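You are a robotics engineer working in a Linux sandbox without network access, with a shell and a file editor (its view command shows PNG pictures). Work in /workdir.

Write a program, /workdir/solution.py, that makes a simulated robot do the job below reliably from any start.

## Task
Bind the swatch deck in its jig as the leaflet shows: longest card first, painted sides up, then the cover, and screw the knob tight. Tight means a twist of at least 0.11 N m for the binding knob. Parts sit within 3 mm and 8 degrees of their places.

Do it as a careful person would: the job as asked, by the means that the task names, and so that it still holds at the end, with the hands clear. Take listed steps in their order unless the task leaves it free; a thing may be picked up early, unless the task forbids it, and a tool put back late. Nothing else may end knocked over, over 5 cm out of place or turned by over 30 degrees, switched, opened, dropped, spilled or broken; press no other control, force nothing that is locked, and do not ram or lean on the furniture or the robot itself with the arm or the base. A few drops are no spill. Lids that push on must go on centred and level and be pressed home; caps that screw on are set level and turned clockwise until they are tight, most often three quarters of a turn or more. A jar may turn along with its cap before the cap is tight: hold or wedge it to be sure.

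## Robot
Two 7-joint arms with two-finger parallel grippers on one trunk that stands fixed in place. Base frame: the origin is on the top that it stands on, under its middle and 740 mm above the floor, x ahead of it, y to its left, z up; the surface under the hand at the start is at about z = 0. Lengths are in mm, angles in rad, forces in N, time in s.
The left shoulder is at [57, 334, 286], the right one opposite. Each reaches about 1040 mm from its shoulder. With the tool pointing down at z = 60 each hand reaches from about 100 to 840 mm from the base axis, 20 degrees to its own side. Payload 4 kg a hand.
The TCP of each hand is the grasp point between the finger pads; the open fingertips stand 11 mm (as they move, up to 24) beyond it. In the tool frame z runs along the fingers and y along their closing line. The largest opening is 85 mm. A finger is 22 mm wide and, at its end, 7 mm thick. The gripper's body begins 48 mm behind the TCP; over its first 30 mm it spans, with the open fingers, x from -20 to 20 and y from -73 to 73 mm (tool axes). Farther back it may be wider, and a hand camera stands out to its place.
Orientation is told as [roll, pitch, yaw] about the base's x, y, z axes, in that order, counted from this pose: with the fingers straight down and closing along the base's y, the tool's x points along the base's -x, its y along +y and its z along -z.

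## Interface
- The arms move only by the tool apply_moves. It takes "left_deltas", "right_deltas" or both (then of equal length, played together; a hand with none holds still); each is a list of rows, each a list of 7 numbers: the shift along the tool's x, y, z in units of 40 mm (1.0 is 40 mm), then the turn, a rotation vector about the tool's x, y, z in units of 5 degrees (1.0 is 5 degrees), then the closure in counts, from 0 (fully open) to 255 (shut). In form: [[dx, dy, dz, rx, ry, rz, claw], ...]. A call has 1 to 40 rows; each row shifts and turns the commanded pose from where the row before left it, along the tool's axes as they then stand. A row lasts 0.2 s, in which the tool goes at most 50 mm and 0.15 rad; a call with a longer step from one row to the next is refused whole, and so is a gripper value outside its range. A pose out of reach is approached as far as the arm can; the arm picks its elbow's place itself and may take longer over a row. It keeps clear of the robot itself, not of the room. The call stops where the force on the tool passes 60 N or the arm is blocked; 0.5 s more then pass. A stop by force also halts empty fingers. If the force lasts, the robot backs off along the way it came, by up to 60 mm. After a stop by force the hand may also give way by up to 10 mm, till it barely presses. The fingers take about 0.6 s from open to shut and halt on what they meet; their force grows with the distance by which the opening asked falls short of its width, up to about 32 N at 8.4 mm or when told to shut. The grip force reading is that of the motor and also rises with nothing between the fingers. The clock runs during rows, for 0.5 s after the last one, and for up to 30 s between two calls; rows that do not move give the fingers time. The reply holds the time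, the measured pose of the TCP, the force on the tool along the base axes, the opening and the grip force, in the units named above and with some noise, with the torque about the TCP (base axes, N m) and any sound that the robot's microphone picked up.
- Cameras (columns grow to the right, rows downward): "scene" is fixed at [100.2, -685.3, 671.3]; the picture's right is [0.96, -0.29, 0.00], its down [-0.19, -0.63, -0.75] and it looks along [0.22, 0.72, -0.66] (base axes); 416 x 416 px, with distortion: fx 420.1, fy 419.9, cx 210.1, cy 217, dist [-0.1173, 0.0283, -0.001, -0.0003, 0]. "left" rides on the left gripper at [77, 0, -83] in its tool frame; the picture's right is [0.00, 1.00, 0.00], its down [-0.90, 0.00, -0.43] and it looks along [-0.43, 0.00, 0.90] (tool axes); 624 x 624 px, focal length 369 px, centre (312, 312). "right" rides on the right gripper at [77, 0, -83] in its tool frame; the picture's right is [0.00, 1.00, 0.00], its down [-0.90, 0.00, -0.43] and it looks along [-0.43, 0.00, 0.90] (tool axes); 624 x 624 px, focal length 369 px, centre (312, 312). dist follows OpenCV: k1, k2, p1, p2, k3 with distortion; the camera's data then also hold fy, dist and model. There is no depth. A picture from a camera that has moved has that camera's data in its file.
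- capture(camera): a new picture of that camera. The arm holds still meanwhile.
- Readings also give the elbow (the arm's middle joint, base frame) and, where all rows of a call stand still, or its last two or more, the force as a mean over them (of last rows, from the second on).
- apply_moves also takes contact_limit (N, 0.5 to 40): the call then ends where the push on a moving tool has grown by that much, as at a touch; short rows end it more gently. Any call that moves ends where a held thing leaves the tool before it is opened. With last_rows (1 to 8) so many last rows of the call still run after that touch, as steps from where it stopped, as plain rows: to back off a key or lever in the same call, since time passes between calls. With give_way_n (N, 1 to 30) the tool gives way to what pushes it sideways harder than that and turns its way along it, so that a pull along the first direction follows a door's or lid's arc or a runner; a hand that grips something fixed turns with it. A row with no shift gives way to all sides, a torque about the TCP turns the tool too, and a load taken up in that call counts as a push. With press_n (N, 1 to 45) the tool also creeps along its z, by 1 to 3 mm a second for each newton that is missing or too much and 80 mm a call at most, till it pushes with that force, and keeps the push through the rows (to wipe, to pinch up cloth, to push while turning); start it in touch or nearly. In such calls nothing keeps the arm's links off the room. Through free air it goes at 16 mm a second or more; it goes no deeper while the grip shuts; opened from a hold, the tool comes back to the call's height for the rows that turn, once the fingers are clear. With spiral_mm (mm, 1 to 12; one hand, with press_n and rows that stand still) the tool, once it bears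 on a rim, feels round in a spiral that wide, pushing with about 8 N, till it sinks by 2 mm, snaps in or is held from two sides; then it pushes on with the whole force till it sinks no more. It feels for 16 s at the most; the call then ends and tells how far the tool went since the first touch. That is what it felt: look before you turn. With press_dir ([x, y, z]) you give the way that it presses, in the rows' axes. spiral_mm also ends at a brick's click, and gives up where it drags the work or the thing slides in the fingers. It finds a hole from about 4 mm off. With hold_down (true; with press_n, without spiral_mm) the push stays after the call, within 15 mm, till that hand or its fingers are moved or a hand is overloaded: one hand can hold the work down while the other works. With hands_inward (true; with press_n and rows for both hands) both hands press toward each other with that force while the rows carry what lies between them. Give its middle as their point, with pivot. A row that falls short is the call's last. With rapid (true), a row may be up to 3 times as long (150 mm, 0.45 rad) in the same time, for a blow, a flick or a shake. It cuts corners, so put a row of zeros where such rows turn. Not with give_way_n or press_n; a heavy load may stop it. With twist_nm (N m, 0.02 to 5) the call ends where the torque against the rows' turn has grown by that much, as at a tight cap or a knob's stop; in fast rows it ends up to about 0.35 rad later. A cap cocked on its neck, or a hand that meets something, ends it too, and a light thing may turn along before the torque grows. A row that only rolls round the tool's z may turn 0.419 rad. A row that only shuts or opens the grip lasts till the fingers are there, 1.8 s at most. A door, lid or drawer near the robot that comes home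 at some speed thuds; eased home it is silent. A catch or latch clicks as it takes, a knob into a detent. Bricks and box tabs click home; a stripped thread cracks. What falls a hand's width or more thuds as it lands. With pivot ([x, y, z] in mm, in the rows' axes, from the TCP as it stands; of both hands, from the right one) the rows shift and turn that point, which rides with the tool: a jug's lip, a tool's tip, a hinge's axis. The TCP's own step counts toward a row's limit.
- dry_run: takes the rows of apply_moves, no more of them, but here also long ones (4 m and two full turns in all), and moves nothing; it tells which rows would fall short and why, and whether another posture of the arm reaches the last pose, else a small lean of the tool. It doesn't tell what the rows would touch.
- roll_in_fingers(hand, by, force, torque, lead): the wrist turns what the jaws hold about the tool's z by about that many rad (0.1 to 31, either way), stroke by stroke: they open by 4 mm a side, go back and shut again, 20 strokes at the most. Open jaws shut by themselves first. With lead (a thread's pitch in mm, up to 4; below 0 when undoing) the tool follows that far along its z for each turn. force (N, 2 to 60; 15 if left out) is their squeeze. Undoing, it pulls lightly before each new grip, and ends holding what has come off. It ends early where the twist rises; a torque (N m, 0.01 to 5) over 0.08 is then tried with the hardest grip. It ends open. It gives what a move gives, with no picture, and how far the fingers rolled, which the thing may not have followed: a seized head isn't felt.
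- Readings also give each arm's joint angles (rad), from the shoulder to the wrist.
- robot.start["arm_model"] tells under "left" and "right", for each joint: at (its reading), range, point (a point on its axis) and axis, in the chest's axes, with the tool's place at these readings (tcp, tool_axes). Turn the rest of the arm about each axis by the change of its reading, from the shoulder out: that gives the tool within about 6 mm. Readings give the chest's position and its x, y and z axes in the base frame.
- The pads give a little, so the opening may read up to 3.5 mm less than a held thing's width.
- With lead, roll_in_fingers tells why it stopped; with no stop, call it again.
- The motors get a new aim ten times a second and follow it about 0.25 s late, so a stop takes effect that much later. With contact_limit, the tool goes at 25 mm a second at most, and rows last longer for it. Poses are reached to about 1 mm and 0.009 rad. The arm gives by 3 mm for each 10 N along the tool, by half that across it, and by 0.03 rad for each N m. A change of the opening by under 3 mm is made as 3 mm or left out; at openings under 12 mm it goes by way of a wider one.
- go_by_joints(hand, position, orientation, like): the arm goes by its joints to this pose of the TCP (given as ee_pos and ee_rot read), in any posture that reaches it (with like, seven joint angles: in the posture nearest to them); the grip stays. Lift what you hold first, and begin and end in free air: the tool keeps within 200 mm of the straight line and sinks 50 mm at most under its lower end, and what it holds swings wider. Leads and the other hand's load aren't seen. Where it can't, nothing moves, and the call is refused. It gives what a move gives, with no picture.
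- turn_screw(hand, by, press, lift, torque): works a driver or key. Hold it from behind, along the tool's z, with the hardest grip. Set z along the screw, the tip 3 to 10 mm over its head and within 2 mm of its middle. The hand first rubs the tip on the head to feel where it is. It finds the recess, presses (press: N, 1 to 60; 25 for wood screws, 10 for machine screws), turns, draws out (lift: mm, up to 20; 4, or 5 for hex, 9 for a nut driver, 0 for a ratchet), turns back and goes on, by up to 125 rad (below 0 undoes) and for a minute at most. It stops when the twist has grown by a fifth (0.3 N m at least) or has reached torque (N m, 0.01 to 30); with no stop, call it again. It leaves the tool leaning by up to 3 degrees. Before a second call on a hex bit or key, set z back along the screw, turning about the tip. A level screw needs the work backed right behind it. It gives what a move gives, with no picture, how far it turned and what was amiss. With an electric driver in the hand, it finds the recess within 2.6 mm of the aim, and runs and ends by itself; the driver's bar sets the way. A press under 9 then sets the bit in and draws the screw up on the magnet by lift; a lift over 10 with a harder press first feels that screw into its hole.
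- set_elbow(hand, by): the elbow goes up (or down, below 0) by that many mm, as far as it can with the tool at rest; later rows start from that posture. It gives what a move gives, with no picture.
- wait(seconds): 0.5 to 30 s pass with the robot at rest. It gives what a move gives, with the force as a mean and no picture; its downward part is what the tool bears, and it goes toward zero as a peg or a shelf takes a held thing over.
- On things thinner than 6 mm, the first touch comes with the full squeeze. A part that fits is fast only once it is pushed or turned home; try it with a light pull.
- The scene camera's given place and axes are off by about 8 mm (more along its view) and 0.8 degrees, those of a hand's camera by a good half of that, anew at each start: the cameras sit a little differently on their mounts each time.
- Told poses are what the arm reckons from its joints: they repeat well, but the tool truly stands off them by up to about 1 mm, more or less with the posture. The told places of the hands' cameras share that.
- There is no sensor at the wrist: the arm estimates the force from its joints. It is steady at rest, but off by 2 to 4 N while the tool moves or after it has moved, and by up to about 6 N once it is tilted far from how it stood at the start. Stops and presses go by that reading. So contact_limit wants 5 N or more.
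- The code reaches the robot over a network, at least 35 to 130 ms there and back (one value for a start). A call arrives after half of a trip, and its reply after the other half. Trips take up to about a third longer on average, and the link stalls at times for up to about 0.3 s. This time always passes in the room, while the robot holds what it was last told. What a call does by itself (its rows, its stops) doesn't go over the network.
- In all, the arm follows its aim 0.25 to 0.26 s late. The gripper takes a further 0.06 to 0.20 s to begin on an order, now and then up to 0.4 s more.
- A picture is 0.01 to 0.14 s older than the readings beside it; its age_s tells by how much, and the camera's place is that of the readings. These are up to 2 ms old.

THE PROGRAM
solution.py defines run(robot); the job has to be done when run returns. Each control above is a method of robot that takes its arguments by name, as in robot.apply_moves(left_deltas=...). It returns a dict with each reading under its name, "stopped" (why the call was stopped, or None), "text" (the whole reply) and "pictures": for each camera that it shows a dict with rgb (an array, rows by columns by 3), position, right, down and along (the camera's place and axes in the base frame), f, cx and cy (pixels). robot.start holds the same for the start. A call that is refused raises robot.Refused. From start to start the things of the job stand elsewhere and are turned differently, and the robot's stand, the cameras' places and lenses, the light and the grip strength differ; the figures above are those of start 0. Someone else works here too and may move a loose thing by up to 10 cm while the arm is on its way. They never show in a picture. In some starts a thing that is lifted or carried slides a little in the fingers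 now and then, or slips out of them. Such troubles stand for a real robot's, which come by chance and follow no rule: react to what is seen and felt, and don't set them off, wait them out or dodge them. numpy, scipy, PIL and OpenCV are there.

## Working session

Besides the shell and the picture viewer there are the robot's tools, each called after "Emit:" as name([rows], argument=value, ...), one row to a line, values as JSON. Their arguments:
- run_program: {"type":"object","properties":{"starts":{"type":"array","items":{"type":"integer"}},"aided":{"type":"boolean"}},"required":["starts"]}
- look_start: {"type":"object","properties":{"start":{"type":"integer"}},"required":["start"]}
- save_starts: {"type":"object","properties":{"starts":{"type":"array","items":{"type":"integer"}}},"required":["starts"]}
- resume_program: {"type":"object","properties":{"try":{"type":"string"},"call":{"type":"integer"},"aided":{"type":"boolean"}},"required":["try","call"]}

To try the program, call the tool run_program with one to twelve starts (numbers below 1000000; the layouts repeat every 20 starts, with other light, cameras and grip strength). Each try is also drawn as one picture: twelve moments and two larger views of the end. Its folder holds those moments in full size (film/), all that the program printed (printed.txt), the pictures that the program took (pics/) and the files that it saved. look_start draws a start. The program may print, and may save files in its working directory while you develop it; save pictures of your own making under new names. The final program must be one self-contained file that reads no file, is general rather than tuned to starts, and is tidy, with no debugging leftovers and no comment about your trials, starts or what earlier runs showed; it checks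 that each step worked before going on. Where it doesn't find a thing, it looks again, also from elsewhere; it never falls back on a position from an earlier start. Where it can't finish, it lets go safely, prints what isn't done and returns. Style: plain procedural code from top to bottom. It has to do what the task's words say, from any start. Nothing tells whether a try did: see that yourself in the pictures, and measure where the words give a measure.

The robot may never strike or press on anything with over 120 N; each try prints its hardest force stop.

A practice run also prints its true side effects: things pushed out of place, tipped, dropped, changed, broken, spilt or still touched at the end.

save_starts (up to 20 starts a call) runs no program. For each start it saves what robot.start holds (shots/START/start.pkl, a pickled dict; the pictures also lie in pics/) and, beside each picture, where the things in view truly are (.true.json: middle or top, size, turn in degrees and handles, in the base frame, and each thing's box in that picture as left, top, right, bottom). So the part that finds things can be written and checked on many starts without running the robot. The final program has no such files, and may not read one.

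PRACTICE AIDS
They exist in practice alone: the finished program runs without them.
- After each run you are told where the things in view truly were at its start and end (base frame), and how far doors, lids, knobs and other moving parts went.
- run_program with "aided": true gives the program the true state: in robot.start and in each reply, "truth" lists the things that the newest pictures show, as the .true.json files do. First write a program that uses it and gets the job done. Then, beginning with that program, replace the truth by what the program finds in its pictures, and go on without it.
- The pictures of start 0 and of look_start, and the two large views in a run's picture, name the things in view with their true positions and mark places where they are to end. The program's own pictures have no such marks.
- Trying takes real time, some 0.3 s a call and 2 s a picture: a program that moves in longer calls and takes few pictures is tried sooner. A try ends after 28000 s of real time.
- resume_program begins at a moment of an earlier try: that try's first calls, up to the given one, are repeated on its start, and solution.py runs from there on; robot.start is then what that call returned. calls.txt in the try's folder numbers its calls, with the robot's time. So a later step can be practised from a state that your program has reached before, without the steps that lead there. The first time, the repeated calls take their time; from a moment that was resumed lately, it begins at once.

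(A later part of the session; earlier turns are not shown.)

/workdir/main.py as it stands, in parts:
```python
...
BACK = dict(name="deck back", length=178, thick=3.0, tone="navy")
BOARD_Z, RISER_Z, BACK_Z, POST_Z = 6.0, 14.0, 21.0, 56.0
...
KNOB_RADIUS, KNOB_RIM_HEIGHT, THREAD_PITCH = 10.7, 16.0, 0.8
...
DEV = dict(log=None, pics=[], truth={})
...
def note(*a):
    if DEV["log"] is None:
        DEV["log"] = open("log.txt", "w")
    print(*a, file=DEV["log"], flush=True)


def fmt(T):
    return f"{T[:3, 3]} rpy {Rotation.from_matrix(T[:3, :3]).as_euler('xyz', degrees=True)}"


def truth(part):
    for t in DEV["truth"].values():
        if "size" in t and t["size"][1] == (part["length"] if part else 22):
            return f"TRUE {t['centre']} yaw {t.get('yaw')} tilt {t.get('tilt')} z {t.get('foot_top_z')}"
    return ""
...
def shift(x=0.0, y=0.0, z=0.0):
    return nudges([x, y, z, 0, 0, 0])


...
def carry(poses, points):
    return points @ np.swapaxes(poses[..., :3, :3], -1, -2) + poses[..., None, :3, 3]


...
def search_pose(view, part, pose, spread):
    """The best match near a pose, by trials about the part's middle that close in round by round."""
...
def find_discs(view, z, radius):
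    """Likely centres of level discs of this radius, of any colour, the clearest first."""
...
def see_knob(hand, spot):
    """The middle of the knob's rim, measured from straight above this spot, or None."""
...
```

```bash
cd /workdir && cat main.py
```

```text
"""Bind the swatch deck with the right hand: cards from long to short, the cover, then the knob.

Lengths are in mm and angles in rad. A pose is a 4 x 4 matrix in the base frame. The frame of a
flat part has its origin in the middle of the hole on the printed face, x toward the head end and
z out of that face. The jig's frame has its origin under the post at z = 0, with the same x.
"""
import cv2
import numpy as np
from scipy import ndimage
from scipy.optimize import least_squares
from scipy.spatial.transform import Rotation

# The kit.
WIDTH = 36.0
HOLE_FROM_HEAD = 12.0
HOLE_RADIUS = 3.1
CARDS = [dict(name=f"{n} mm card", length=n, thick=2.0, tone="white") for n in range(170, 73, -8)]
COVER = dict(name="cover", length=64, thick=3.0, tone="navy")
BACK = dict(name="deck back", length=178, thick=3.0, tone="navy")
BOARD_Z, RISER_Z, BACK_Z, POST_Z = 6.0, 14.0, 21.0, 56.0
POST_RADIUS = 2.5
KNOB_RADIUS, KNOB_RIM_HEIGHT, THREAD_PITCH = 10.7, 16.0, 0.8
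TIGHT_NM = 0.18

# The robot.
FINGERS_DOWN = np.diag([-1.0, 1.0, -1.0, 1.0])
CAMERA_IN_TOOL = np.array([77.0, 0.0, -83.0])
CAMERA_LEAN = 0.44
TIP = 23.0
HALF_FINGER = 11.0
TRAVEL_Z = 95.0
WORK_POSTURE = [0.0, 0.33, -0.66, 1.45, 0.2, 1.43, 2.49]


class NotDone(Exception):
    """A step could not be finished."""


# DEV-BEGIN
import pickle, time
DEV = dict(log=None, pics=[], truth={})
np.set_printoptions(precision=2, suppress=True, linewidth=250)


def note(*a):
    if DEV["log"] is None:
        DEV["log"] = open("log.txt", "w")
    print(*a, file=DEV["log"], flush=True)


def fmt(T):
    return f"{T[:3, 3]} rpy {Rotation.from_matrix(T[:3, :3]).as_euler('xyz', degrees=True)}"


def truth(part):
    for t in DEV["truth"].values():
        if "size" in t and t["size"][1] == (part["length"] if part else 22):
            return f"TRUE {t['centre']} yaw {t.get('yaw')} tilt {t.get('tilt')} z {t.get('foot_top_z')}"
    return ""
# DEV-END


# Poses

def nudges(steps):
    """Poses from rows of shift and rotation vector."""
    steps = np.asarray(steps, float)
    poses = np.tile(np.eye(4), steps.shape[:-1] + (1, 1))
    poses[..., :3, :3] = Rotation.from_rotvec(steps[..., 3:]).as_matrix()
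    poses[..., :3, 3] = steps[..., :3]
    return poses


def shift(x=0.0, y=0.0, z=0.0):
    return nudges([x, y, z, 0, 0, 0])


def turn(yaw=0.0, lean=0.0):
    return nudges([0, 0, 0, 0, 0, yaw]) @ nudges([0, 0, 0, 0, lean, 0])


def carry(poses, points):
    return points @ np.swapaxes(poses[..., :3, :3], -1, -2) + poses[..., None, :3, 3]


def yaw_of(pose):
    """The heading of a pose, from its y axis, within the range that the wrist can turn through."""
    return (np.arctan2(-pose[0, 1], pose[1, 1]) + 4.6) % (2 * np.pi) - 4.6


def tilt_of(pose):
    return np.arccos(np.clip(pose[2, 2], -1, 1))


def apart(a, b):
    return np.linalg.norm(a[:2, 3] - b[:2, 3])


def grid(*axes):
    return np.stack(np.meshgrid(*axes, indexing="ij"), axis=-1).reshape(-1, len(axes))


# Pictures

def make_view(picture, mount):
    """A picture with its camera's corrected pose, and the tones in which the parts stand out."""
    told = shift(*picture["position"])
    axes = np.column_stack([picture[key] for key in ("right", "down", "along")])
    told[:3, :3] = Rotation.from_matrix(axes).as_matrix()
    rgb = cv2.GaussianBlur(np.asarray(picture["rgb"], np.float32), (0, 0), 0.6)
    red, blue = rgb[..., 0], rgb[..., 2]
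    return dict(told=told, pose=told @ mount, f=picture["f"],
                centre=np.array([picture["cx"], picture["cy"]]) - 0.5,
                rgb=rgb, white=rgb.min(axis=2), grey=rgb.mean(axis=2),
                navy=200 * (blue - red) / (blue + red + 20))


def project(view, points):
    local = (points - view["pose"][:3, 3]) @ view["pose"][:3, :3]
    return view["centre"] + view["f"] * local[..., :2] / np.maximum(local[..., 2:], 1)


def on_plane(view, pixel, z):
    ray = view["pose"][:3, :3] @ np.append((pixel - view["centre"]) / view["f"], 1)
    eye = view["pose"][:3, 3]
    return eye + ray * (z - eye[2]) / ray[2]


def sample(view, tone, points):
    """The picture's values at a table of points in space."""
    pixels = project(view, points).astype(np.float32)
    return cv2.remap(view[tone], pixels, None, cv2.INTER_LINEAR, borderMode=cv2.BORDER_REPLICATE)


def top_view(view, tone, z, reach=300):
    """The plane at height z at one pixel a millimetre, its points, and which of them are in view."""
    x, y = np.mgrid[-reach:reach, -reach:reach]
    points = on_plane(view, view["centre"] - [0, 60], z) + np.stack([x, y, 0 * x], axis=-1)
    seen = (np.abs(project(view, points) - view["centre"]) < view["centre"] - 2).all(axis=-1)
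    return sample(view, tone, points), points, seen


def ring(inner, outer):
    n = int(outer)
    radius = np.hypot(*np.mgrid[-n:n + 1, -n:n + 1])
    return ((radius >= inner) & (radius <= outer)).astype(np.uint8)


def spokes(count):
    angles = np.linspace(0, 2 * np.pi, count, endpoint=False)
    return np.column_stack([np.cos(angles), np.sin(angles), 0 * angles])


def peaks(score, points, least, count):
    """The points at the highest local peaks of a score."""
    top = (score == cv2.dilate(score, ring(0, 8))) & (score > least)
    return points[top][np.argsort(-score[top])][:count]


def fit_disc(view, tone, centre, radius, reach):
    """Centre and radius of a level disc (a dark one, or in "rgb" any), and the share of its rim seen."""
    ways = spokes(48)
    terms = np.column_stack([ways[:, :2], np.ones(len(ways))])
    radii = radius + np.linspace(-reach, reach, 61)
    for _ in range(3):
        profiles = sample(view, tone, centre + ways[:, None] * radii[:, None])
        slopes = ndimage.gaussian_filter1d(profiles, 3, axis=1, order=1, mode="nearest")
        rim = radii[(np.linalg.norm(slopes, axis=2) if tone == "rgb" else slopes).argmax(axis=1)]
        weights = np.ones(len(rim))
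        for _ in range(8):
            answer = np.linalg.lstsq(terms * weights[:, None], rim * weights, rcond=None)[0]
            weights = 1 / np.hypot(1, (terms @ answer - rim) / (0.05 * radius))
        centre = centre + [answer[0], answer[1], 0]
    return centre, answer[2], np.mean(weights > 0.5)


def find_holes(view, tone, z):
    flat, points, seen = top_view(view, tone, z)
    depth = cv2.erode(cv2.blur(flat, (3, 3)), ring(5.5, 7)) - cv2.blur(flat, (3, 3))
    discs = [fit_disc(view, tone, point, HOLE_RADIUS, 2.0) for point in peaks(depth * seen, points, 15, 30)]
    return [centre for centre, radius, share in discs if share > 0.5 and 2.0 < radius < 3.8]


def fit_mount(views):
    """How the camera sits off its told pose: the cards' holes must agree between all views."""
    z = RISER_Z + 1.5
    sightings = [(view, project(view, hole)) for view in views for hole in find_holes(view, "white", z)]
    if len(sightings) < 15:
        return None

    def spots(step):
        mount = nudges(step)
        return np.array([on_plane(dict(view, pose=view["told"] @ mount), pixel, z)[:2] for view, pixel in sightings])

    def scatter(step):
        found = spots(step)
        return np.concatenate([(found - mean @ found).ravel(), step / [50, 50, 50, 0.1, 0.1, 0.1]])

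    step = np.zeros(6)
    for gap in (25, 4, 1.5):
        found = spots(step)
        same = np.linalg.norm(found[:, None] - found, axis=-1) < gap
        mean = same / same.sum(axis=1, keepdims=True)
        step = least_squares(scatter, step, x_scale=[1, 1, 1, 0.003, 0.003, 0.003], loss="soft_l1", f_scale=0.3).x
    note("mount", step[:3], step[3:] * 1000, "rms", scatter(step)[:-6].std().round(2), "n", np.sum(same.sum(axis=1) > 2))  # DEV
    return nudges(step) if np.sum(same.sum(axis=1) > 2) >= 15 else None


def outline(part):
    """Points round a part's face (two sides, head, tail, hole) and their outward normals."""
    tail = HOLE_FROM_HEAD - part["length"]
    along, across = np.linspace(tail + 2, HOLE_FROM_HEAD - 2, 30), np.linspace(2 - WIDTH / 2, WIDTH / 2 - 2, 16)
    rows = np.array([(x, side * WIDTH / 2, 0, 0, side, 0) for side in (-1, 1) for x in along]
                    + [(x, y, 0, np.sign(x), 0, 0) for x in (HOLE_FROM_HEAD, tail) for y in across]
                    + [(*HOLE_RADIUS * way, *-way) for way in spokes(12)])
    return rows[:, :3], rows[:, 3:]


def contrasts(view, part, poses):
    """How clearly each of the outline's five stretches shows at each pose, from -1 to 1."""
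    points, normals = outline(part)
    inside = sample(view, part["tone"], carry(poses, points - 0.8 * normals))
    outside = sample(view, part["tone"], carry(poses, points + 1.5 * normals))
    stretches = np.split(np.tanh((inside - outside) / 20), [30, 60, 76, 92], axis=1)
    return np.column_stack([stretch.mean(axis=1) for stretch in stretches])


def best_pose(view, part, poses):
    stretches = contrasts(view, part, poses)
    scores = 0.6 * stretches.mean(axis=1) + 0.4 * stretches[:, :4].min(axis=1)
    return poses[scores.argmax()], scores.max()


def search_pose(view, part, pose, spread):
    """The best match near a pose, by trials about the part's middle that close in round by round."""
    random = np.random.default_rng(0)
    middle = shift(HOLE_FROM_HEAD - part["length"] / 2)
    for shrink in (1.0, 0.6, 0.3, 0.15):
        steps = np.vstack([np.zeros(6), random.normal(size=(1500, 6)) * spread * shrink])
        pose, score = best_pose(view, part, pose @ middle @ nudges(steps) @ np.linalg.inv(middle))
    return pose, score


def rim_pixels(view, part, pose, reach):
    """For each outline point, the pixel of the first clear edge going outward, and whether there is one."""
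    points, normals = outline(part)
    offsets = np.arange(-reach - 0.6, reach + 0.65, 0.1)
    probes = points[:, None] + normals[:, None] * offsets[:, None]
    on_hole = np.linalg.norm(points, axis=1, keepdims=True) < 2 * HOLE_RADIUS
    smear = (np.cross([0, 0, 1], normals) * np.where(on_hole, 0.2, 0.8))[:, None]
    tone = "white" if part["tone"] == "white" else "grey"
    profiles = np.mean([sample(view, tone, carry(pose, probes + k * smear)) for k in (-1, 0, 1)], axis=0)
    slopes = -10 * ndimage.gaussian_filter1d(profiles, 2, axis=1, order=1)[:, 6:-6]
    if part["tone"] == "navy":
        # A dark part is darker than what lies behind it, but lighter than its own side wall.
        sight = carry(np.linalg.inv(pose), view["pose"][None, :3, 3]) - points
        slopes[np.sum(sight * normals, axis=1) < 0.25 * sight[:, 2]] *= -1
    inner = slopes[:, 1:-1]
    clear = inner > np.maximum(8, 0.4 * slopes.max(axis=1, keepdims=True))
    edges = clear & (inner > slopes[:, :-2]) & (inner >= slopes[:, 2:])
    rim = points + normals * offsets[7 + edges.argmax(axis=1), None]
    return project(view, carry(pose, rim)), edges.any(axis=1)


def fit_outline(view, part, pose, spread, pads_at=np.inf):
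    """The pose that fits the edges best, and the share of them that agree. The pads hide some."""
    points, normals = outline(part)
    shown = (np.abs(points[:, 0] - pads_at) > HALF_FINGER + 2) | (normals[:, 1] == 0)

    def misfit(step):
        gaps = np.sum((project(view, carry(pose @ nudges(step), points)) - pixels) * across, axis=1)
        return np.concatenate([gaps[found & shown], 0.5 * step / spread])

    step = np.zeros(6)
    for reach in (2.6, 1.5, 1.0):
        now = pose @ nudges(step)
        pixels, found = rim_pixels(view, part, now, reach)
        along = project(view, carry(now, points + np.cross([0, 0, 1], normals))) - project(view, carry(now, points))
        across = along[:, ::-1] * [1, -1] / np.linalg.norm(along, axis=1, keepdims=True)
        step = least_squares(misfit, step, x_scale=spread, loss="cauchy", f_scale=0.6).x
    return pose @ nudges(step), np.sum(np.abs(misfit(step)[:-6]) < 0.8) / shown.sum()


def find_flat_parts(view, parts):
    """Poses of those parts that lie level on risers, told apart by their length."""
    found = {}
    for tone, thick in {(part["tone"], part["thick"]) for part in parts}:
        for hole in find_holes(view, tone, RISER_Z + thick):
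            poses = shift(*hole) @ nudges(grid([0], [0], [0], [0], [0], np.radians(np.arange(0, 360, 1.5))))
            rough = poses[contrasts(view, dict(COVER, tone=tone), poses)[:, :3].mean(axis=1).argmax()]
            near = [-0.6, 0, 0.6]
            poses = rough @ nudges(grid(near, near, [0], [0], [0], np.radians(np.arange(-2.4, 2.5, 0.4))))
            fits = {part["name"]: best_pose(view, part, poses) for part in parts if part["tone"] == tone}
            name = max(fits, key=lambda key: fits[key][1])
            if fits[name][1] > 0.75:
                found[name] = fits[name][0]
    return found


def find_back(view):
    """The pose of the empty deck back: a navy strip of its size, with the post near one end."""
    flat, points, seen = top_view(view, "navy", BACK_Z)
    for level in (10, 0, 20, -10, 30):
        labels, count = ndimage.label(ndimage.binary_opening((flat > level) & seen, iterations=2))
        for label in np.flatnonzero(np.bincount(labels.ravel())[1:] > 4000) + 1:
            middle, size, angle = cv2.minAreaRect(points[labels == label][:, :2].astype(np.float32))
            if abs(max(size) - BACK["length"]) < 14 and abs(min(size) - WIDTH) < 7:
                yaw = np.radians(angle + 90 * (size[0] < size[1]))
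                ends = [shift(*middle, BACK_Z) @ turn(yaw + half) @ shift(max(size) / 2 - HOLE_FROM_HEAD)
                        for half in (0, np.pi)]
                return min(ends, key=lambda end: sample(view, "navy", end[:3, 3] + 2 * spokes(8)[None]).min())
    return None


def find_discs(view, z, radius):
    """Likely centres of level discs of this radius, of any colour, the clearest first."""
    flat, points, seen = top_view(view, "rgb", z)
    edges = []
    for way in spokes(24)[:, :2]:
        inner, outer = (np.roll(flat, np.round(-r * way).astype(int), axis=(0, 1)) for r in (radius - 1.5, radius + 1.8))
        edges.append(np.tanh(np.linalg.norm(inner - outer, axis=2) / 50))
    return peaks(np.sort(edges, axis=0)[2:10].mean(axis=0) * seen, points, 0.3, 3)


# The hand

def tool_pose(reading, side="right"):
    pose = shift(*reading[side + "_ee_pos"])
    pose[:3, :3] = Rotation.from_euler("xyz", reading[side + "_ee_rot"]).as_matrix()
    return pose @ FINGERS_DOWN


def rows_through(start, poses, claw, step):
    rows = []
    for end in poses:
        spin = Rotation.from_matrix(start[:3, :3].T @ end[:3, :3]).as_rotvec()
        way = start[:3, :3].T @ (end[:3, 3] - start[:3, 3])
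        count = int(np.ceil(max(np.linalg.norm(way) / step, np.linalg.norm(spin) / 0.13, 1)))
        for i in range(count):
            part_way = Rotation.from_rotvec(-spin * i / count).apply(way) / count
            rows.append([*map(float, part_way / 40), *map(float, np.degrees(spin) / count / 5), claw])
        start = end
    return rows


def move(hand, *poses, step=40, **limits):
    """Goes through the poses and tells whether the tool got to the last one."""
< truncated lines 349-460 >
...s(view, CARDS + [COVER]))
    note("jig", fmt(jig), "found", len(places))  # DEV
    return dict(jig=jig, places=places, risers=dict(places), top=BACK_Z, top_part=BACK)


def measure_post(hand, bench):
    """Sets the jig's origin on the post, as seen from straight above with the tool upright."""
    for height in (100, 100, 120, 90):
        view = look_from(hand, bench["jig"] @ shift(z=POST_Z + height) @ turn() @ shift(*mount_offset(hand)), lean=0)
        guess = (bench["jig"] @ shift(z=POST_Z - 1))[:3, 3]
        centre, radius, share = fit_disc(view, bench["top_part"]["tone"], guess, POST_RADIUS + 0.5, 2.4)
        note("post", centre, "r %.2f share %.2f" % (radius, share), "eye", view["pose"][:3, 3])  # DEV
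        if share > 0.6 and 1.9 < radius < 3.4:
            bench["jig"][:2, 3] = centre[:2]
            if apart(view["pose"], bench["jig"]) < 2.5:
                return
    raise NotDone("the post was not found")


def mount_offset(hand):
    """How far the camera's told place lies from its true one, with the tool upright."""
    along = (turn(lean=-CAMERA_LEAN) @ turn(np.pi / 2) @ FINGERS_DOWN @ turn(np.pi))[:3, :3]
    return -along @ hand["mount"][:3, 3]


# Cards and cover

def grip_distance(part, lean=0.0):
    """How far behind the hole the pads go: at the middle, but clear of the jig's pins."""
    return max(part["length"] / 2 - HOLE_FROM_HEAD, 38 + 6 * np.tan(lean))


def grasp_on(part, lean):
    """The tool's pose in the part's frame for a grip by the long edges, the tips just below the part."""
    depth = (7 if part is COVER else 8) - HALF_FINGER * np.sin(lean)
    return shift(-grip_distance(part, lean), 0, -depth) @ turn(lean=lean) @ FINGERS_DOWN @ shift(z=-TIP)


def plan_grasp(hand, part, place):
    for lean in np.radians([0, 8, 14, 20, 28]):
        grasp = place @ grasp_on(part, lean)
        if reachable(hand, *route(hand, grasp)):
            return grasp_on(part, lean)
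    raise NotDone(f"the {part['name']} is out of reach")


def see_lying(view, part, place):
    """The exact pose of a part that is expected to lie level near this place, or None."""
    rough, score = search_pose(view, part, place, np.array([1.5, 1.5, 0, 0, 0, 0.02]))
    pose, share = fit_outline(view, part, rough, np.array([2, 2, 0.05, 0.001, 0.001, 0.03]))
    note("lying", fmt(pose), "score %.2f share %.2f" % (score, share), truth(part))  # DEV
    return pose if score > 0.6 and share > 0.5 else None


def see_held(hand, part, held):
    """The pose of the held part in the tool's frame, or None if it isn't there."""
    view = look(hand)
    if not holds(hand, WIDTH):
        note("NOT HELD", hand["reading"]["right_gripper_width"], truth(part))  # DEV
        return None
    tool = tool_pose(hand["reading"])
    pads_at = (np.linalg.inv(held) @ shift(z=TIP - 7))[0, 3]
    best, best_share = None, 0.5
    for slack in (0.2, 1, 3):
        rough, score = search_pose(view, part, tool @ held, np.array([1.5 * slack, 0.6, 2.5 * slack, 0.02, 0.06 * slack, 0.005]))
        pose, share = fit_outline(view, part, rough, np.array([2, 2, 2, 0.05, 0.05, 0.03]), pads_at)
        note("held", slack, fmt(pose), "change", fmt(np.linalg.inv(tool @ held) @ pose), "score %.2f share %.2f" % (score, share), truth(part))  # DEV
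        if score > 0.6 and share > best_share:
            best, best_share = np.linalg.inv(tool) @ pose, share
            if share > 0.65:
                break
    return best


def look_for(hand, bench, part):
    """Looks over the board from several sides until the part is seen."""
    for x, y in ((25, -150), (25, 130), (-70, 0), (-70, -250), (-70, 230), (90, -200), (90, 180)):
        view = look_from(hand, bench["jig"] @ shift(x, y, 306))
        found = find_flat_parts(view, CARDS + [COVER])
        if part["name"] in found:
            return found[part["name"]]
    raise NotDone(f"the {part['name']} was not found")


def pick_part(hand, bench, part):
    """Takes a part by its long edges; gives its pose in the tool's frame, or None."""
    place = bench["places"].pop(part["name"], None)
    if place is None:
        place = look_for(hand, bench, part)
    grasp = plan_grasp(hand, part, place)
    hand["claw"] = claw_for(50)
    travel(hand, shift(z=60) @ place @ grasp)
    place = see_lying(look(hand), part, place)
    if place is None or not move(hand, shift(z=50) @ place @ grasp, shift(z=18) @ place @ grasp):
        return None
    lower(hand, place @ grasp, step=4)
    held = np.linalg.inv(tool_pose(hand["reading"])) @ place
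    if held[2, 3] < np.linalg.inv(grasp)[2, 3] + 3:
        set_fingers(hand, 0)
        note("grip", hand["reading"]["right_gripper_width"], hand["reading"]["right_grasp_force"], "lean", np.degrees(tilt_of(grasp @ FINGERS_DOWN)).round())  # DEV
        if holds(hand, WIDTH):
            rise(hand)
            return held
        set_fingers(hand, 50)
    rise(hand)
    return None


def over_post(bench, part, held, z):
    """The tool's pose that has the held part level on the post's axis, its underside at z."""
    return bench["jig"] @ shift(z=z + part["thick"]) @ np.linalg.inv(held)


def overhang(part, held):
    """How far the fingertips reach below the underside of the held part."""
    corners = np.array([(x, y, TIP) for x in (-HALF_FINGER, HALF_FINGER) for y in (-WIDTH / 2, WIDTH / 2)])
    return -carry(np.linalg.inv(held), corners)[:, 2].min() - part["thick"]


def thread_part(hand, bench, part, held):
    """Lowers the held part over the post and lets it go. If it stays in the hand, gives its pose there."""
    for _ in range(3):
        travel(hand, over_post(bench, part, held, POST_Z + 16))
        seen = see_held(hand, part, held)
        if seen is None:
            return held if holds(hand, WIDTH) else None
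        held = seen
        if not -0.15 < np.arcsin(held[0, 2]) < 0.55:
            return held
        lowest = bench["top"] + max(overhang(part, held) + 0.7, 1)
        if not move(hand, over_post(bench, part, held, POST_Z + 12), over_post(bench, part, held, POST_Z + 4)):
            continue
        lower(hand, over_post(bench, part, held, max(POST_Z - 5, lowest)), step=2)
        seen = see_held(hand, part, held)
        if seen is None:
            return held if holds(hand, WIDTH) else None
        held = seen
        hole = tool_pose(hand["reading"]) @ held
        note("hole - post", (np.linalg.inv(bench["jig"]) @ hole)[:3, 3], "force", hand["reading"]["right_wrist_force"], "lowest %.1f" % lowest)  # DEV
        if hole[2, 3] - part["thick"] < POST_Z - 2.5 and apart(hole, bench["jig"]) < 2.5:
            for _ in range(2):
                rest = (hand["aim"] @ held)[2, 3] - part["thick"] - bench["top"] - max(overhang(part, held) + 0.7, 1)
                if rest < 1 or lower(hand, shift(z=-rest) @ hand["aim"], step=4):
                    break
            set_fingers(hand, 42)
            return None
        note("MISS")  # DEV
    return held


def put_back(hand, bench, part, held):
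    """Lays the held part on its riser again, for a fresh grip."""
    note("PUT BACK")  # DEV
    place = bench["risers"].get(part["name"], next(iter(bench["risers"].values())))
    rest = place @ shift(z=max(0.5, overhang(part, held) + BOARD_Z + 1 - RISER_Z)) @ np.linalg.inv(held)
    if travel(hand, shift(z=20) @ rest):
        lower(hand, rest)
    set_fingers(hand, 50)
    rise(hand)
    bench["places"][part["name"]] = place


def lies_on_stack(hand, bench, part):
    """Whether the part lies flat on the stack with its hole on the post."""
    wanted = bench["jig"] @ shift(z=bench["top"] + part["thick"])
    hand["claw"] = claw_for(50)
    for back, height in ((0, 60), (-20, 90)):
        travel(hand, wanted @ shift(back, 0, height) @ grasp_on(part, 0))
        view = look(hand)
        rough, score = search_pose(view, part, wanted, np.array([0.7, 1.5, 0.3, 0, 0, 0.02]))
        pose, share = fit_outline(view, part, rough, np.array([2, 2, 0.5, 0.005, 0.01, 0.03]))
        note("stacked", fmt(np.linalg.inv(wanted) @ pose), "score %.2f share %.2f" % (score, share), truth(part))  # DEV
        if score > 0.5 and share > 0.5 and apart(pose, wanted) < 3 and abs(pose[2, 3] - wanted[2, 3]) < 2.5:
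            bench.update(top=wanted[2, 3], top_part=part)
            if apart(pose, wanted) > 1.2:
                measure_post(hand, bench)
            return True
    return False


def stack_part(hand, bench, part):
    note("=====", part["name"]); DEV["tag"] = part["name"]  # DEV
    for _ in range(6):
        held = pick_part(hand, bench, part)
        if held is None:
            continue
        held = thread_part(hand, bench, part, held)
        if held is not None:
            put_back(hand, bench, part, held)
            measure_post(hand, bench)
            continue
        set_fingers(hand, 42)
        rise(hand)
        if lies_on_stack(hand, bench, part):
            return
    raise NotDone(f"the {part['name']} is not on the post")


def square_deck(hand, bench):
    """Lines all the cards up with the jig by closing the fingers on the sides of the stack."""
    note("===== square"); DEV["tag"] = "square"  # DEV
    squeeze = bench["jig"] @ shift(-44, 0, BACK_Z - 1.5 + TIP) @ FINGERS_DOWN
    hand["claw"] = claw_for(54)
    if travel(hand, shift(z=40) @ squeeze) and lower(hand, squeeze, step=5):
        set_fingers(hand, WIDTH - 4)
        note("squeeze", hand["reading"]["right_gripper_width"], hand["reading"]["right_grasp_force"], hand["reading"]["right_wrist_force"])  # DEV
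        set_fingers(hand, 50)
    rise(hand)


# The knob

def see_knob(hand, spot):
    """The middle of the knob's rim, measured from straight above this spot, or None."""
    for _ in range(3):
        view = look_from(hand, shift(*spot) @ shift(z=135) @ shift(*mount_offset(hand)), lean=0)
        near = [disc for disc in find_discs(view, spot[2], KNOB_RADIUS) if np.linalg.norm(disc - spot) < 12]
        if not near:
            return None
        spot, radius, share = fit_disc(view, "rgb", near[0], KNOB_RADIUS, 1.8)
        note("knob", spot, "r %.2f share %.2f" % (radius, share), truth(None))  # DEV
        if share < 0.6 or abs(radius - KNOB_RADIUS) > 1:
            return None
        if apart(view["pose"], shift(*spot)) < 6:
            return spot
    return None


def find_knob(hand, bench):
    for x, y in ((50, 0), (30, -120), (30, 120), (-80, 0), (-80, -200), (-80, 180), (110, 0)):
        view = look_from(hand, bench["jig"] @ shift(x + 30, y, 240))
        for disc in find_discs(view, BOARD_Z + KNOB_RIM_HEIGHT, KNOB_RADIUS):
            spot = see_knob(hand, disc)
            if spot is not None:
                return spot
    raise NotDone("the knob was not found")


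def clearance(bench, tool, opening):
    """The least gap between the open fingers at this pose and the jig or a riser."""
    points = carry(tool, np.array([(x * half, side * (opening / 2 + y * thick), TIP - up)
                                   for up, half, thick in ((0, 11, 7), (12, 11, 9), (25, 11, 13), (40, 14, 25))
                                   for x in (-1, -0.5, 0, 0.5, 1) for y in (0, 0.5, 1) for side in (-1, 1)]))
    boxes = [(bench["jig"], -30, 20, 26, BACK_Z), (bench["jig"], -175, 13, 20, bench["top"]),
             (bench["jig"], -23, -17, 24, POST_Z)]
    boxes += [(bench["risers"][part["name"]], HOLE_FROM_HEAD - part["length"], HOLE_FROM_HEAD, 8, RISER_Z)
              for part in CARDS + [COVER] if part["name"] in bench["risers"]]
    gaps = []
    for pose, rear, front, half, top in boxes:
        x, y, _ = carry(np.linalg.inv(pose), points).T
        gaps.append(np.max([rear - x, x - front, np.abs(y) - half, points[:, 2] - top], axis=0).min())
    return min(gaps)


def pick_knob(hand, bench):
    """Takes the knob by its knurl from above; tells whether it is in the hand."""
    spot = find_knob(hand, bench)
    yaws = np.radians([0, -15, 15, -30, 30, -45, 45, -60, 60, -75, -90, -105])
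    grasps = [shift(*spot) @ shift(z=TIP - 11) @ turn(yaw) @ FINGERS_DOWN for yaw in yaws]
    grasp = max(grasps, key=lambda pose: min(clearance(bench, pose, 34), 4))
    note("knob grasp", fmt(grasp @ FINGERS_DOWN), "clearance", clearance(bench, grasp, 34))  # DEV
    hand["claw"] = claw_for(34)
    if travel(hand, shift(z=50) @ grasp):
        lower(hand, grasp, step=5)
        if hand["aim"][2, 3] < grasp[2, 3] + 3:
            set_fingers(hand, 0)
            note("grip", hand["reading"]["right_gripper_width"])  # DEV
            if not holds(hand, 22):
                set_fingers(hand, 34)
    rise(hand)
    return holds(hand, 22)


def roll(hand, turns):
    """Rolls the knob in the fingers; gives the turns made and whether the twist rose to tight."""
    reading = hand["robot"].roll_in_fingers(hand="right", by=2 * np.pi * turns, force=25, torque=TIGHT_NM,
                                            lead=THREAD_PITCH * np.sign(turns))
    hand.update(reading=reading, aim=tool_pose(reading), claw=claw_for(reading["right_gripper_width"]))
    note("roll", reading["fingers rolled"], reading["strokes"], reading["stopped"], fmt(hand["aim"] @ FINGERS_DOWN), reading["right_wrist_force"], reading["right_gripper_width"])  # DEV
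    return abs(reading["fingers rolled"]) / (2 * np.pi), "torque asked for" in (reading["stopped"] or "")


def screw_knob(hand, bench):
    """Sets the held knob on the post and turns it until it is tight; tells whether it is."""
    seat = bench["jig"] @ shift(z=POST_Z + KNOB_RIM_HEIGHT + TIP - 11) @ FINGERS_DOWN
    travel(hand, shift(z=14) @ seat)
    look(hand)  # DEV
    move(hand, shift(z=7) @ seat)
    touched = not move(hand, shift(z=-7) @ seat, step=1.5, contact_limit=6)
    note("seat", hand["aim"][2, 3] - seat[2, 3], touched, truth(None))  # DEV
    if not touched or not holds(hand, 22):
        return False
    turned, tight = 0, False
    for _ in range(6):
        made, tight = roll(hand, 2)
        turned += made
        if tight:
            break
    return tight and turned > 3 and roll(hand, 0.5)[1]


def fit_knob(hand, bench):
    note("===== knob"); DEV["tag"] = "knob"  # DEV
    for _ in range(4):
        if pick_knob(hand, bench):
            tight = screw_knob(hand, bench)
            set_fingers(hand, 40)
            move(hand, shift(z=30) @ hand["aim"])
            if tight:
                return
    raise NotDone("the knob is not screwed tight")


def run(robot):
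    hand = make_room(robot)
    try:
        bench = survey(hand)
        measure_post(hand, bench)
        for part in CARDS + [COVER]:
            stack_part(hand, bench, part)
        square_deck(hand, bench)
        measure_post(hand, bench)
        fit_knob(hand, bench)
        square_deck(hand, bench)
        look_from(hand, bench["jig"] @ shift(-40, 0, 220))  # DEV
        print("The deck is bound and the knob is tight.")
    except (NotDone, robot.Refused) as trouble:
        print("Not done:", trouble)
    move(hand, shift(z=max(0, 200 - hand["aim"][2, 3])) @ hand["aim"])
```

```bash
cd /workdir && cat build.py && cat data.py && ls && ls runs
```

```text
import sys,re
s=open('main.py').read()
if sys.argv[1]=='final':
    s=re.sub(r'(?s)# DEV-BEGIN.*?# DEV-END\n+','',s)
    s=''.join(l for l in s.splitlines(True) if not l.rstrip().endswith('# DEV'))
compile(s,'solution.py','exec'); open('solution.py','w').write(s); print(len(s.splitlines()),'lines')
import pickle,glob,numpy as np
from PIL import Image
def dataset(d):
    L=pickle.load(open(d+'/log.pkl','rb'))
    fs=[f for f in sorted(glob.glob(d+'/pics/*_right.png')) if not f.endswith('000_right.png')]
    L=[l for l in L if l['cam']=='right']
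    assert len(fs)>=len(L),(len(fs),len(L))
    for l,f in zip(L,fs): l['file']=f
    return L
def pic(l):
    p=dict(l['pic']); p['rgb']=np.array(Image.open(l['file']).convert('RGB')); return p
RUNS=sorted(glob.glob('runs/011_start*'))
aided1.py
all_left.png
all_right.png
all_scene.png
build.py
data.py
lib0.py
lib1.py
m.png
m2.png
main.py
mont.py
mounts.pkl
pics
runs
shots
slides.py
solution.py
start0
summ.py
t1.py
t2.py
t3.py
t4.py
t5.py
vis0.py
vision.py
002_start1
003_start2
004_start2
005_start3
006_start1
007_start1
007_start14
007_start2
007_start3
008_start14
009_start14
010_start14
011_start0
011_start10
011_start11
011_start12
011_start4
011_start5
011_start6
011_start7
011_start8
011_start9
012_start11
```

```bash
cd /workdir && sed -n 345,465p main.py
```

```text
def move(hand, *poses, step=40, **limits):
    """Goes through the poses and tells whether the tool got to the last one."""
    rows = rows_through(hand["aim"], poses, hand["claw"], step)
    for first in range(0, len(rows), 40):
        hand["reading"] = hand["robot"].apply_moves(right_deltas=rows[first:first + 40], **limits)
        if hand["reading"]["stopped"]:
            break
    tool = tool_pose(hand["reading"])
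    error = np.linalg.inv(poses[-1]) @ tool
    error = np.concatenate([error[:3, 3], Rotation.from_matrix(error[:3, :3]).as_rotvec()])
    there = not hand["reading"]["stopped"] and np.linalg.norm(error[:3]) < 4 and np.linalg.norm(error[3:]) < 0.04
    # Rows count from the commanded pose, which no reading tells: follow it, corrected a little each time.
    hand["aim"] = poses[-1] @ nudges(0.2 * error) if there else tool
    if not there: note("   MOVE", fmt(poses[-1] @ FINGERS_DOWN), "err", error[:3], error[3:] * 1000, hand["reading"]["right_wrist_force"], hand["reading"]["stopped"])  # DEV
    return there


def lower(hand, pose, step=3):
    """Goes straight down to a pose, and stops at a touch."""
    return move(hand, pose, step=step, contact_limit=8)


def route(hand, pose):
    """The way to a pose: up to travelling height, across with the wrist turning within its range, down."""
    start, end = (shift(z=max(0, TRAVEL_Z - p[2, 3])) @ p for p in (hand["aim"], pose))
    swing = yaw_of(end) - yaw_of(start)
    way = [start]
    if abs(swing) > 2:
        way.append(shift(*(start[:3, 3] + end[:3, 3]) / 2) @ turn(swing / 2) @ shift(*-start[:3, 3]) @ start)
    return way + [end, pose]


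def reachable(hand, *poses):
    rows = rows_through(hand["aim"], poses, hand["claw"], 150)
    return len(rows) <= 40 and "fall short" not in hand["robot"].dry_run(right_deltas=rows)["text"]


def travel(hand, pose):
    return move(hand, *route(hand, pose))


def rise(hand):
    return move(hand, shift(z=max(0, TRAVEL_Z - hand["aim"][2, 3])) @ hand["aim"])


def claw_for(opening):
    return 255 * (1 - opening / 85)


def set_fingers(hand, opening):
    hand["claw"] = claw_for(opening)
    hand["reading"] = hand["robot"].apply_moves(right_deltas=[[0, 0, 0, 0, 0, 0, hand["claw"]]])


def holds(hand, width):
    return abs(hand["reading"]["right_gripper_width"] - width) < 3


def look(hand):
    hand["reading"] = hand["robot"].wait(seconds=0.5)
    reply = hand["robot"].capture(camera="right")  # DEV
    DEV["truth"].update({t["name"]: t for t in reply.get("truth", [])})  # DEV
    DEV["pics"].append(dict(cam="right", tag=DEV.get("tag"), pic={k: v for k, v in reply["pictures"]["right"].items() if k != "rgb"}, mount=hand["mount"], tool=tool_pose(hand["reading"]), truth=dict(DEV["truth"])))  # DEV
    pickle.dump(DEV["pics"], open("log.pkl", "wb")); note("  pic", len(DEV["pics"]) - 1, "t", hand["reading"]["time"])  # DEV
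    return make_view(reply["pictures"]["right"], hand["mount"])  # DEV
    return make_view(hand["robot"].capture(camera="right")["pictures"]["right"], hand["mount"])


def look_from(hand, eye, lean=CAMERA_LEAN):
    """A picture with the camera at this pose's place; at the usual lean it looks straight down."""
    travel(hand, eye @ turn(lean=lean) @ FINGERS_DOWN @ shift(*-CAMERA_IN_TOOL))
    return look(hand)


# Getting ready

def make_room(robot):
    """Parks the left hand, and brings the right arm into a posture that reaches the whole board."""
    parked = shift(400, 450, 320) @ FINGERS_DOWN
    robot.apply_moves(left_deltas=rows_through(tool_pose(robot.start, "left"), [parked], 0, 40))
    reading = robot.go_by_joints(hand="right", position=[394, -40, 272], orientation=[0, CAMERA_LEAN, 0],
                                 like=WORK_POSTURE)
    return dict(robot=robot, reading=reading, aim=tool_pose(reading), claw=0, mount=np.eye(4))


def survey(hand):
    """Finds the jig, calibrates the camera on the cards, and gives the bench: the jig and where the parts lie."""
    for x, y in ((360, -40), (400, 100), (400, -180), (460, -40), (300, -40)):
        overview = look_from(hand, shift(x, y, 380))
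        back = find_back(overview)
        if back is not None:
            break
    else:
        raise NotDone("the deck back was not found, so nothing is bound")
    jig = shift(z=-BACK_Z) @ back
    views = [look_from(hand, jig @ shift(25, y, 306)) for y in (-150, 130)]
    for x in (-50, -20, -80):
        for yaw in (0, -np.pi / 2, -np.pi):
            travel(hand, jig @ shift(x, 0, 166) @ turn(yaw) @ FINGERS_DOWN)
            views.append(look(hand))
        mount = fit_mount(views)
        if mount is not None:
            break
    else:
        raise NotDone("too few cards were seen to calibrate the camera, so nothing is bound")
    hand["mount"] = mount
    for view in [overview] + views:
        view["pose"] = view["told"] @ mount
    back = find_back(overview)
    if back is not None:
        jig = shift(z=-BACK_Z) @ back
    places = {}
    for view in [overview] + views[:2]:
        places.update(find_flat_parts(view, CARDS + [COVER]))
    note("jig", fmt(jig), "found", len(places))  # DEV
    return dict(jig=jig, places=places, risers=dict(places), top=BACK_Z, top_part=BACK)


def measure_post(hand, bench):
    """Sets the jig's origin on the post, as seen from straight above with the tool upright."""
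```

View /workdir/start0/pics/000_scene.png

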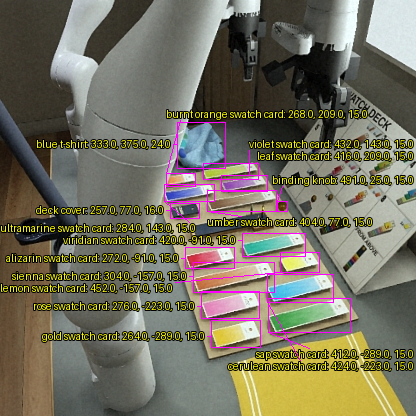

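```bash
cd /workdir && python3 - <<'EOF'
s=open('main.py').read()
s=s.replace('''def find_discs(view, z, radius):
    """Likely centres of level discs of this radius, of any colour, the clearest first."""''','''def find_discs(view, z, radius, count):
    """Likely centres of level discs of this radius, of any colour, the clearest first."""''')
s=s.replace("points, 0.3, 3)","points, 0.3, count)")
s=s.replace("find_discs(view, spot[2], KNOB_RADIUS) if","find_discs(view, spot[2], KNOB_RADIUS, 8) if")
s=s.replace('''        for disc in find_discs(view, BOARD_Z + KNOB_RIM_HEIGHT, KNOB_RADIUS):
            spot = see_knob(hand, disc)
''','''        discs = find_discs(view, BOARD_Z + KNOB_RIM_HEIGHT, KNOB_RADIUS, 8)
        for disc in discs[carry(np.linalg.inv(bench["jig"]), discs)[:, 0] < 90][:3]:
            spot = see_knob(hand, disc)
''')
s=s.replace('''    if back is not None:
        jig = shift(z=-BACK_Z) @ back
    places = {}''','''    if back is not None:
        jig = shift(z=-BACK_Z) @ back
    note("jig rough", fmt(jig))  # DEV
    back, score = search_pose(views[-3], BACK, jig @ shift(z=BACK_Z), np.array([2, 2, 0, 0, 0, 0.015]))
    note("jig fine", fmt(back), score, truth(BACK))  # DEV
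    jig = shift(z=-BACK_Z) @ back
    places = {}''')
open('main.py','w').write(s)
EOF
python3 build.py dev
```

```text
792 lines
```

Emit:
run_program(starts=[0], aided=true)

```text
start 0: the program ran to its end; ended at 419 s after 397 calls; force stops 0; side effects: none; picture: runs/013_start0/film.png
truly, at the start (base frame, mm): umber swatch card middle [404.0, 77.0, 15.0], turned -90.0 degrees; sienna swatch card middle [304.0, -157.0, 15.0], turned -90.0 degrees; sap swatch card middle [412.0, -289.0, 15.0], turned -90.0 degrees; leaf swatch card middle [416.0, 209.0, 15.0], turned -90.0 degrees; viridian swatch card middle [420.0, -91.0, 15.0], turned -90.0 degrees; cerulean swatch card middle [424.0, -223.0, 15.0], turned -90.0 degrees; ultramarine swatch card middle [284.0, 143.0, 15.0], turned -90.0 degrees; violet swatch card middle [432.0, 143.0, 15.0], turned -90.0 degrees; rose swatch card middle [276.0, -223.0, 15.0], turned -90.0 degrees; alizarin swatch card middle [272.0, -91.0, 15.0], turned -90.0 degrees; burnt orange swatch card middle [268.0, 209.0, 15.0], turned -90.0 degrees; gold swatch card middle [264.0, -289.0, 15.0], turned -90.0 degrees; lemon swatch card middle [452.0, -157.0, 15.0], turned -90.0 degrees; deck cover middle [257.0, 77.0, 16.0], turned -90.0 degrees; binding knob middle [491.0, 25.0, 15.0], turned 166.0 degrees; blue t-shirt middle [333.0, 375.0, 24.0], its own corners (two of the hem, then the upper outer ends) [[341.0, 345.0, 1.0], [353.0, 367.0, 1.0], [310.0, 424.0, 1.0], [414.0, 359.0, 7.0]], the middle of its top edge [273.0, 374.0, 10.0], 23% lying open
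truly, at the end (base frame, mm): umber swatch card middle [351.0, -7.0, 23.0], turned -90.0 degrees; sienna swatch card middle [355.0, -7.0, 25.0], turned -90.0 degrees; sap swatch card middle [359.0, -7.0, 27.0], turned -90.0 degrees; leaf swatch card middle [363.0, -7.0, 29.0], turned -90.0 degrees; viridian swatch card middle [368.0, -7.0, 31.0], turned -90.0 degrees; cerulean swatch card middle [371.0, -7.0, 32.0], turned -90.0 degrees; ultramarine swatch card middle [375.0, -7.0, 34.0], turned -90.0 degrees; violet swatch card middle [379.0, -7.0, 36.0], turned -90.0 degrees; rose swatch card middle [383.0, -7.0, 38.0], turned -90.0 degrees; alizarin swatch card middle [387.0, -7.0, 40.0], turned -90.0 degrees; burnt orange swatch card middle [391.0, -7.0, 42.0], turned -90.0 degrees; gold swatch card middle [395.0, -7.0, 44.0], turned -90.0 degrees; lemon swatch card middle [399.0, -7.0, 46.0], turned -90.0 degrees; deck cover middle [404.0, -7.0, 48.0], turned -90.0 degrees; binding knob middle [491.0, 25.0, 15.0], turned 166.0 degrees; deck back middle [347.0, -7.0, 37.0], turned -90.0 degrees
Not done: the knob is not screwed tight
```

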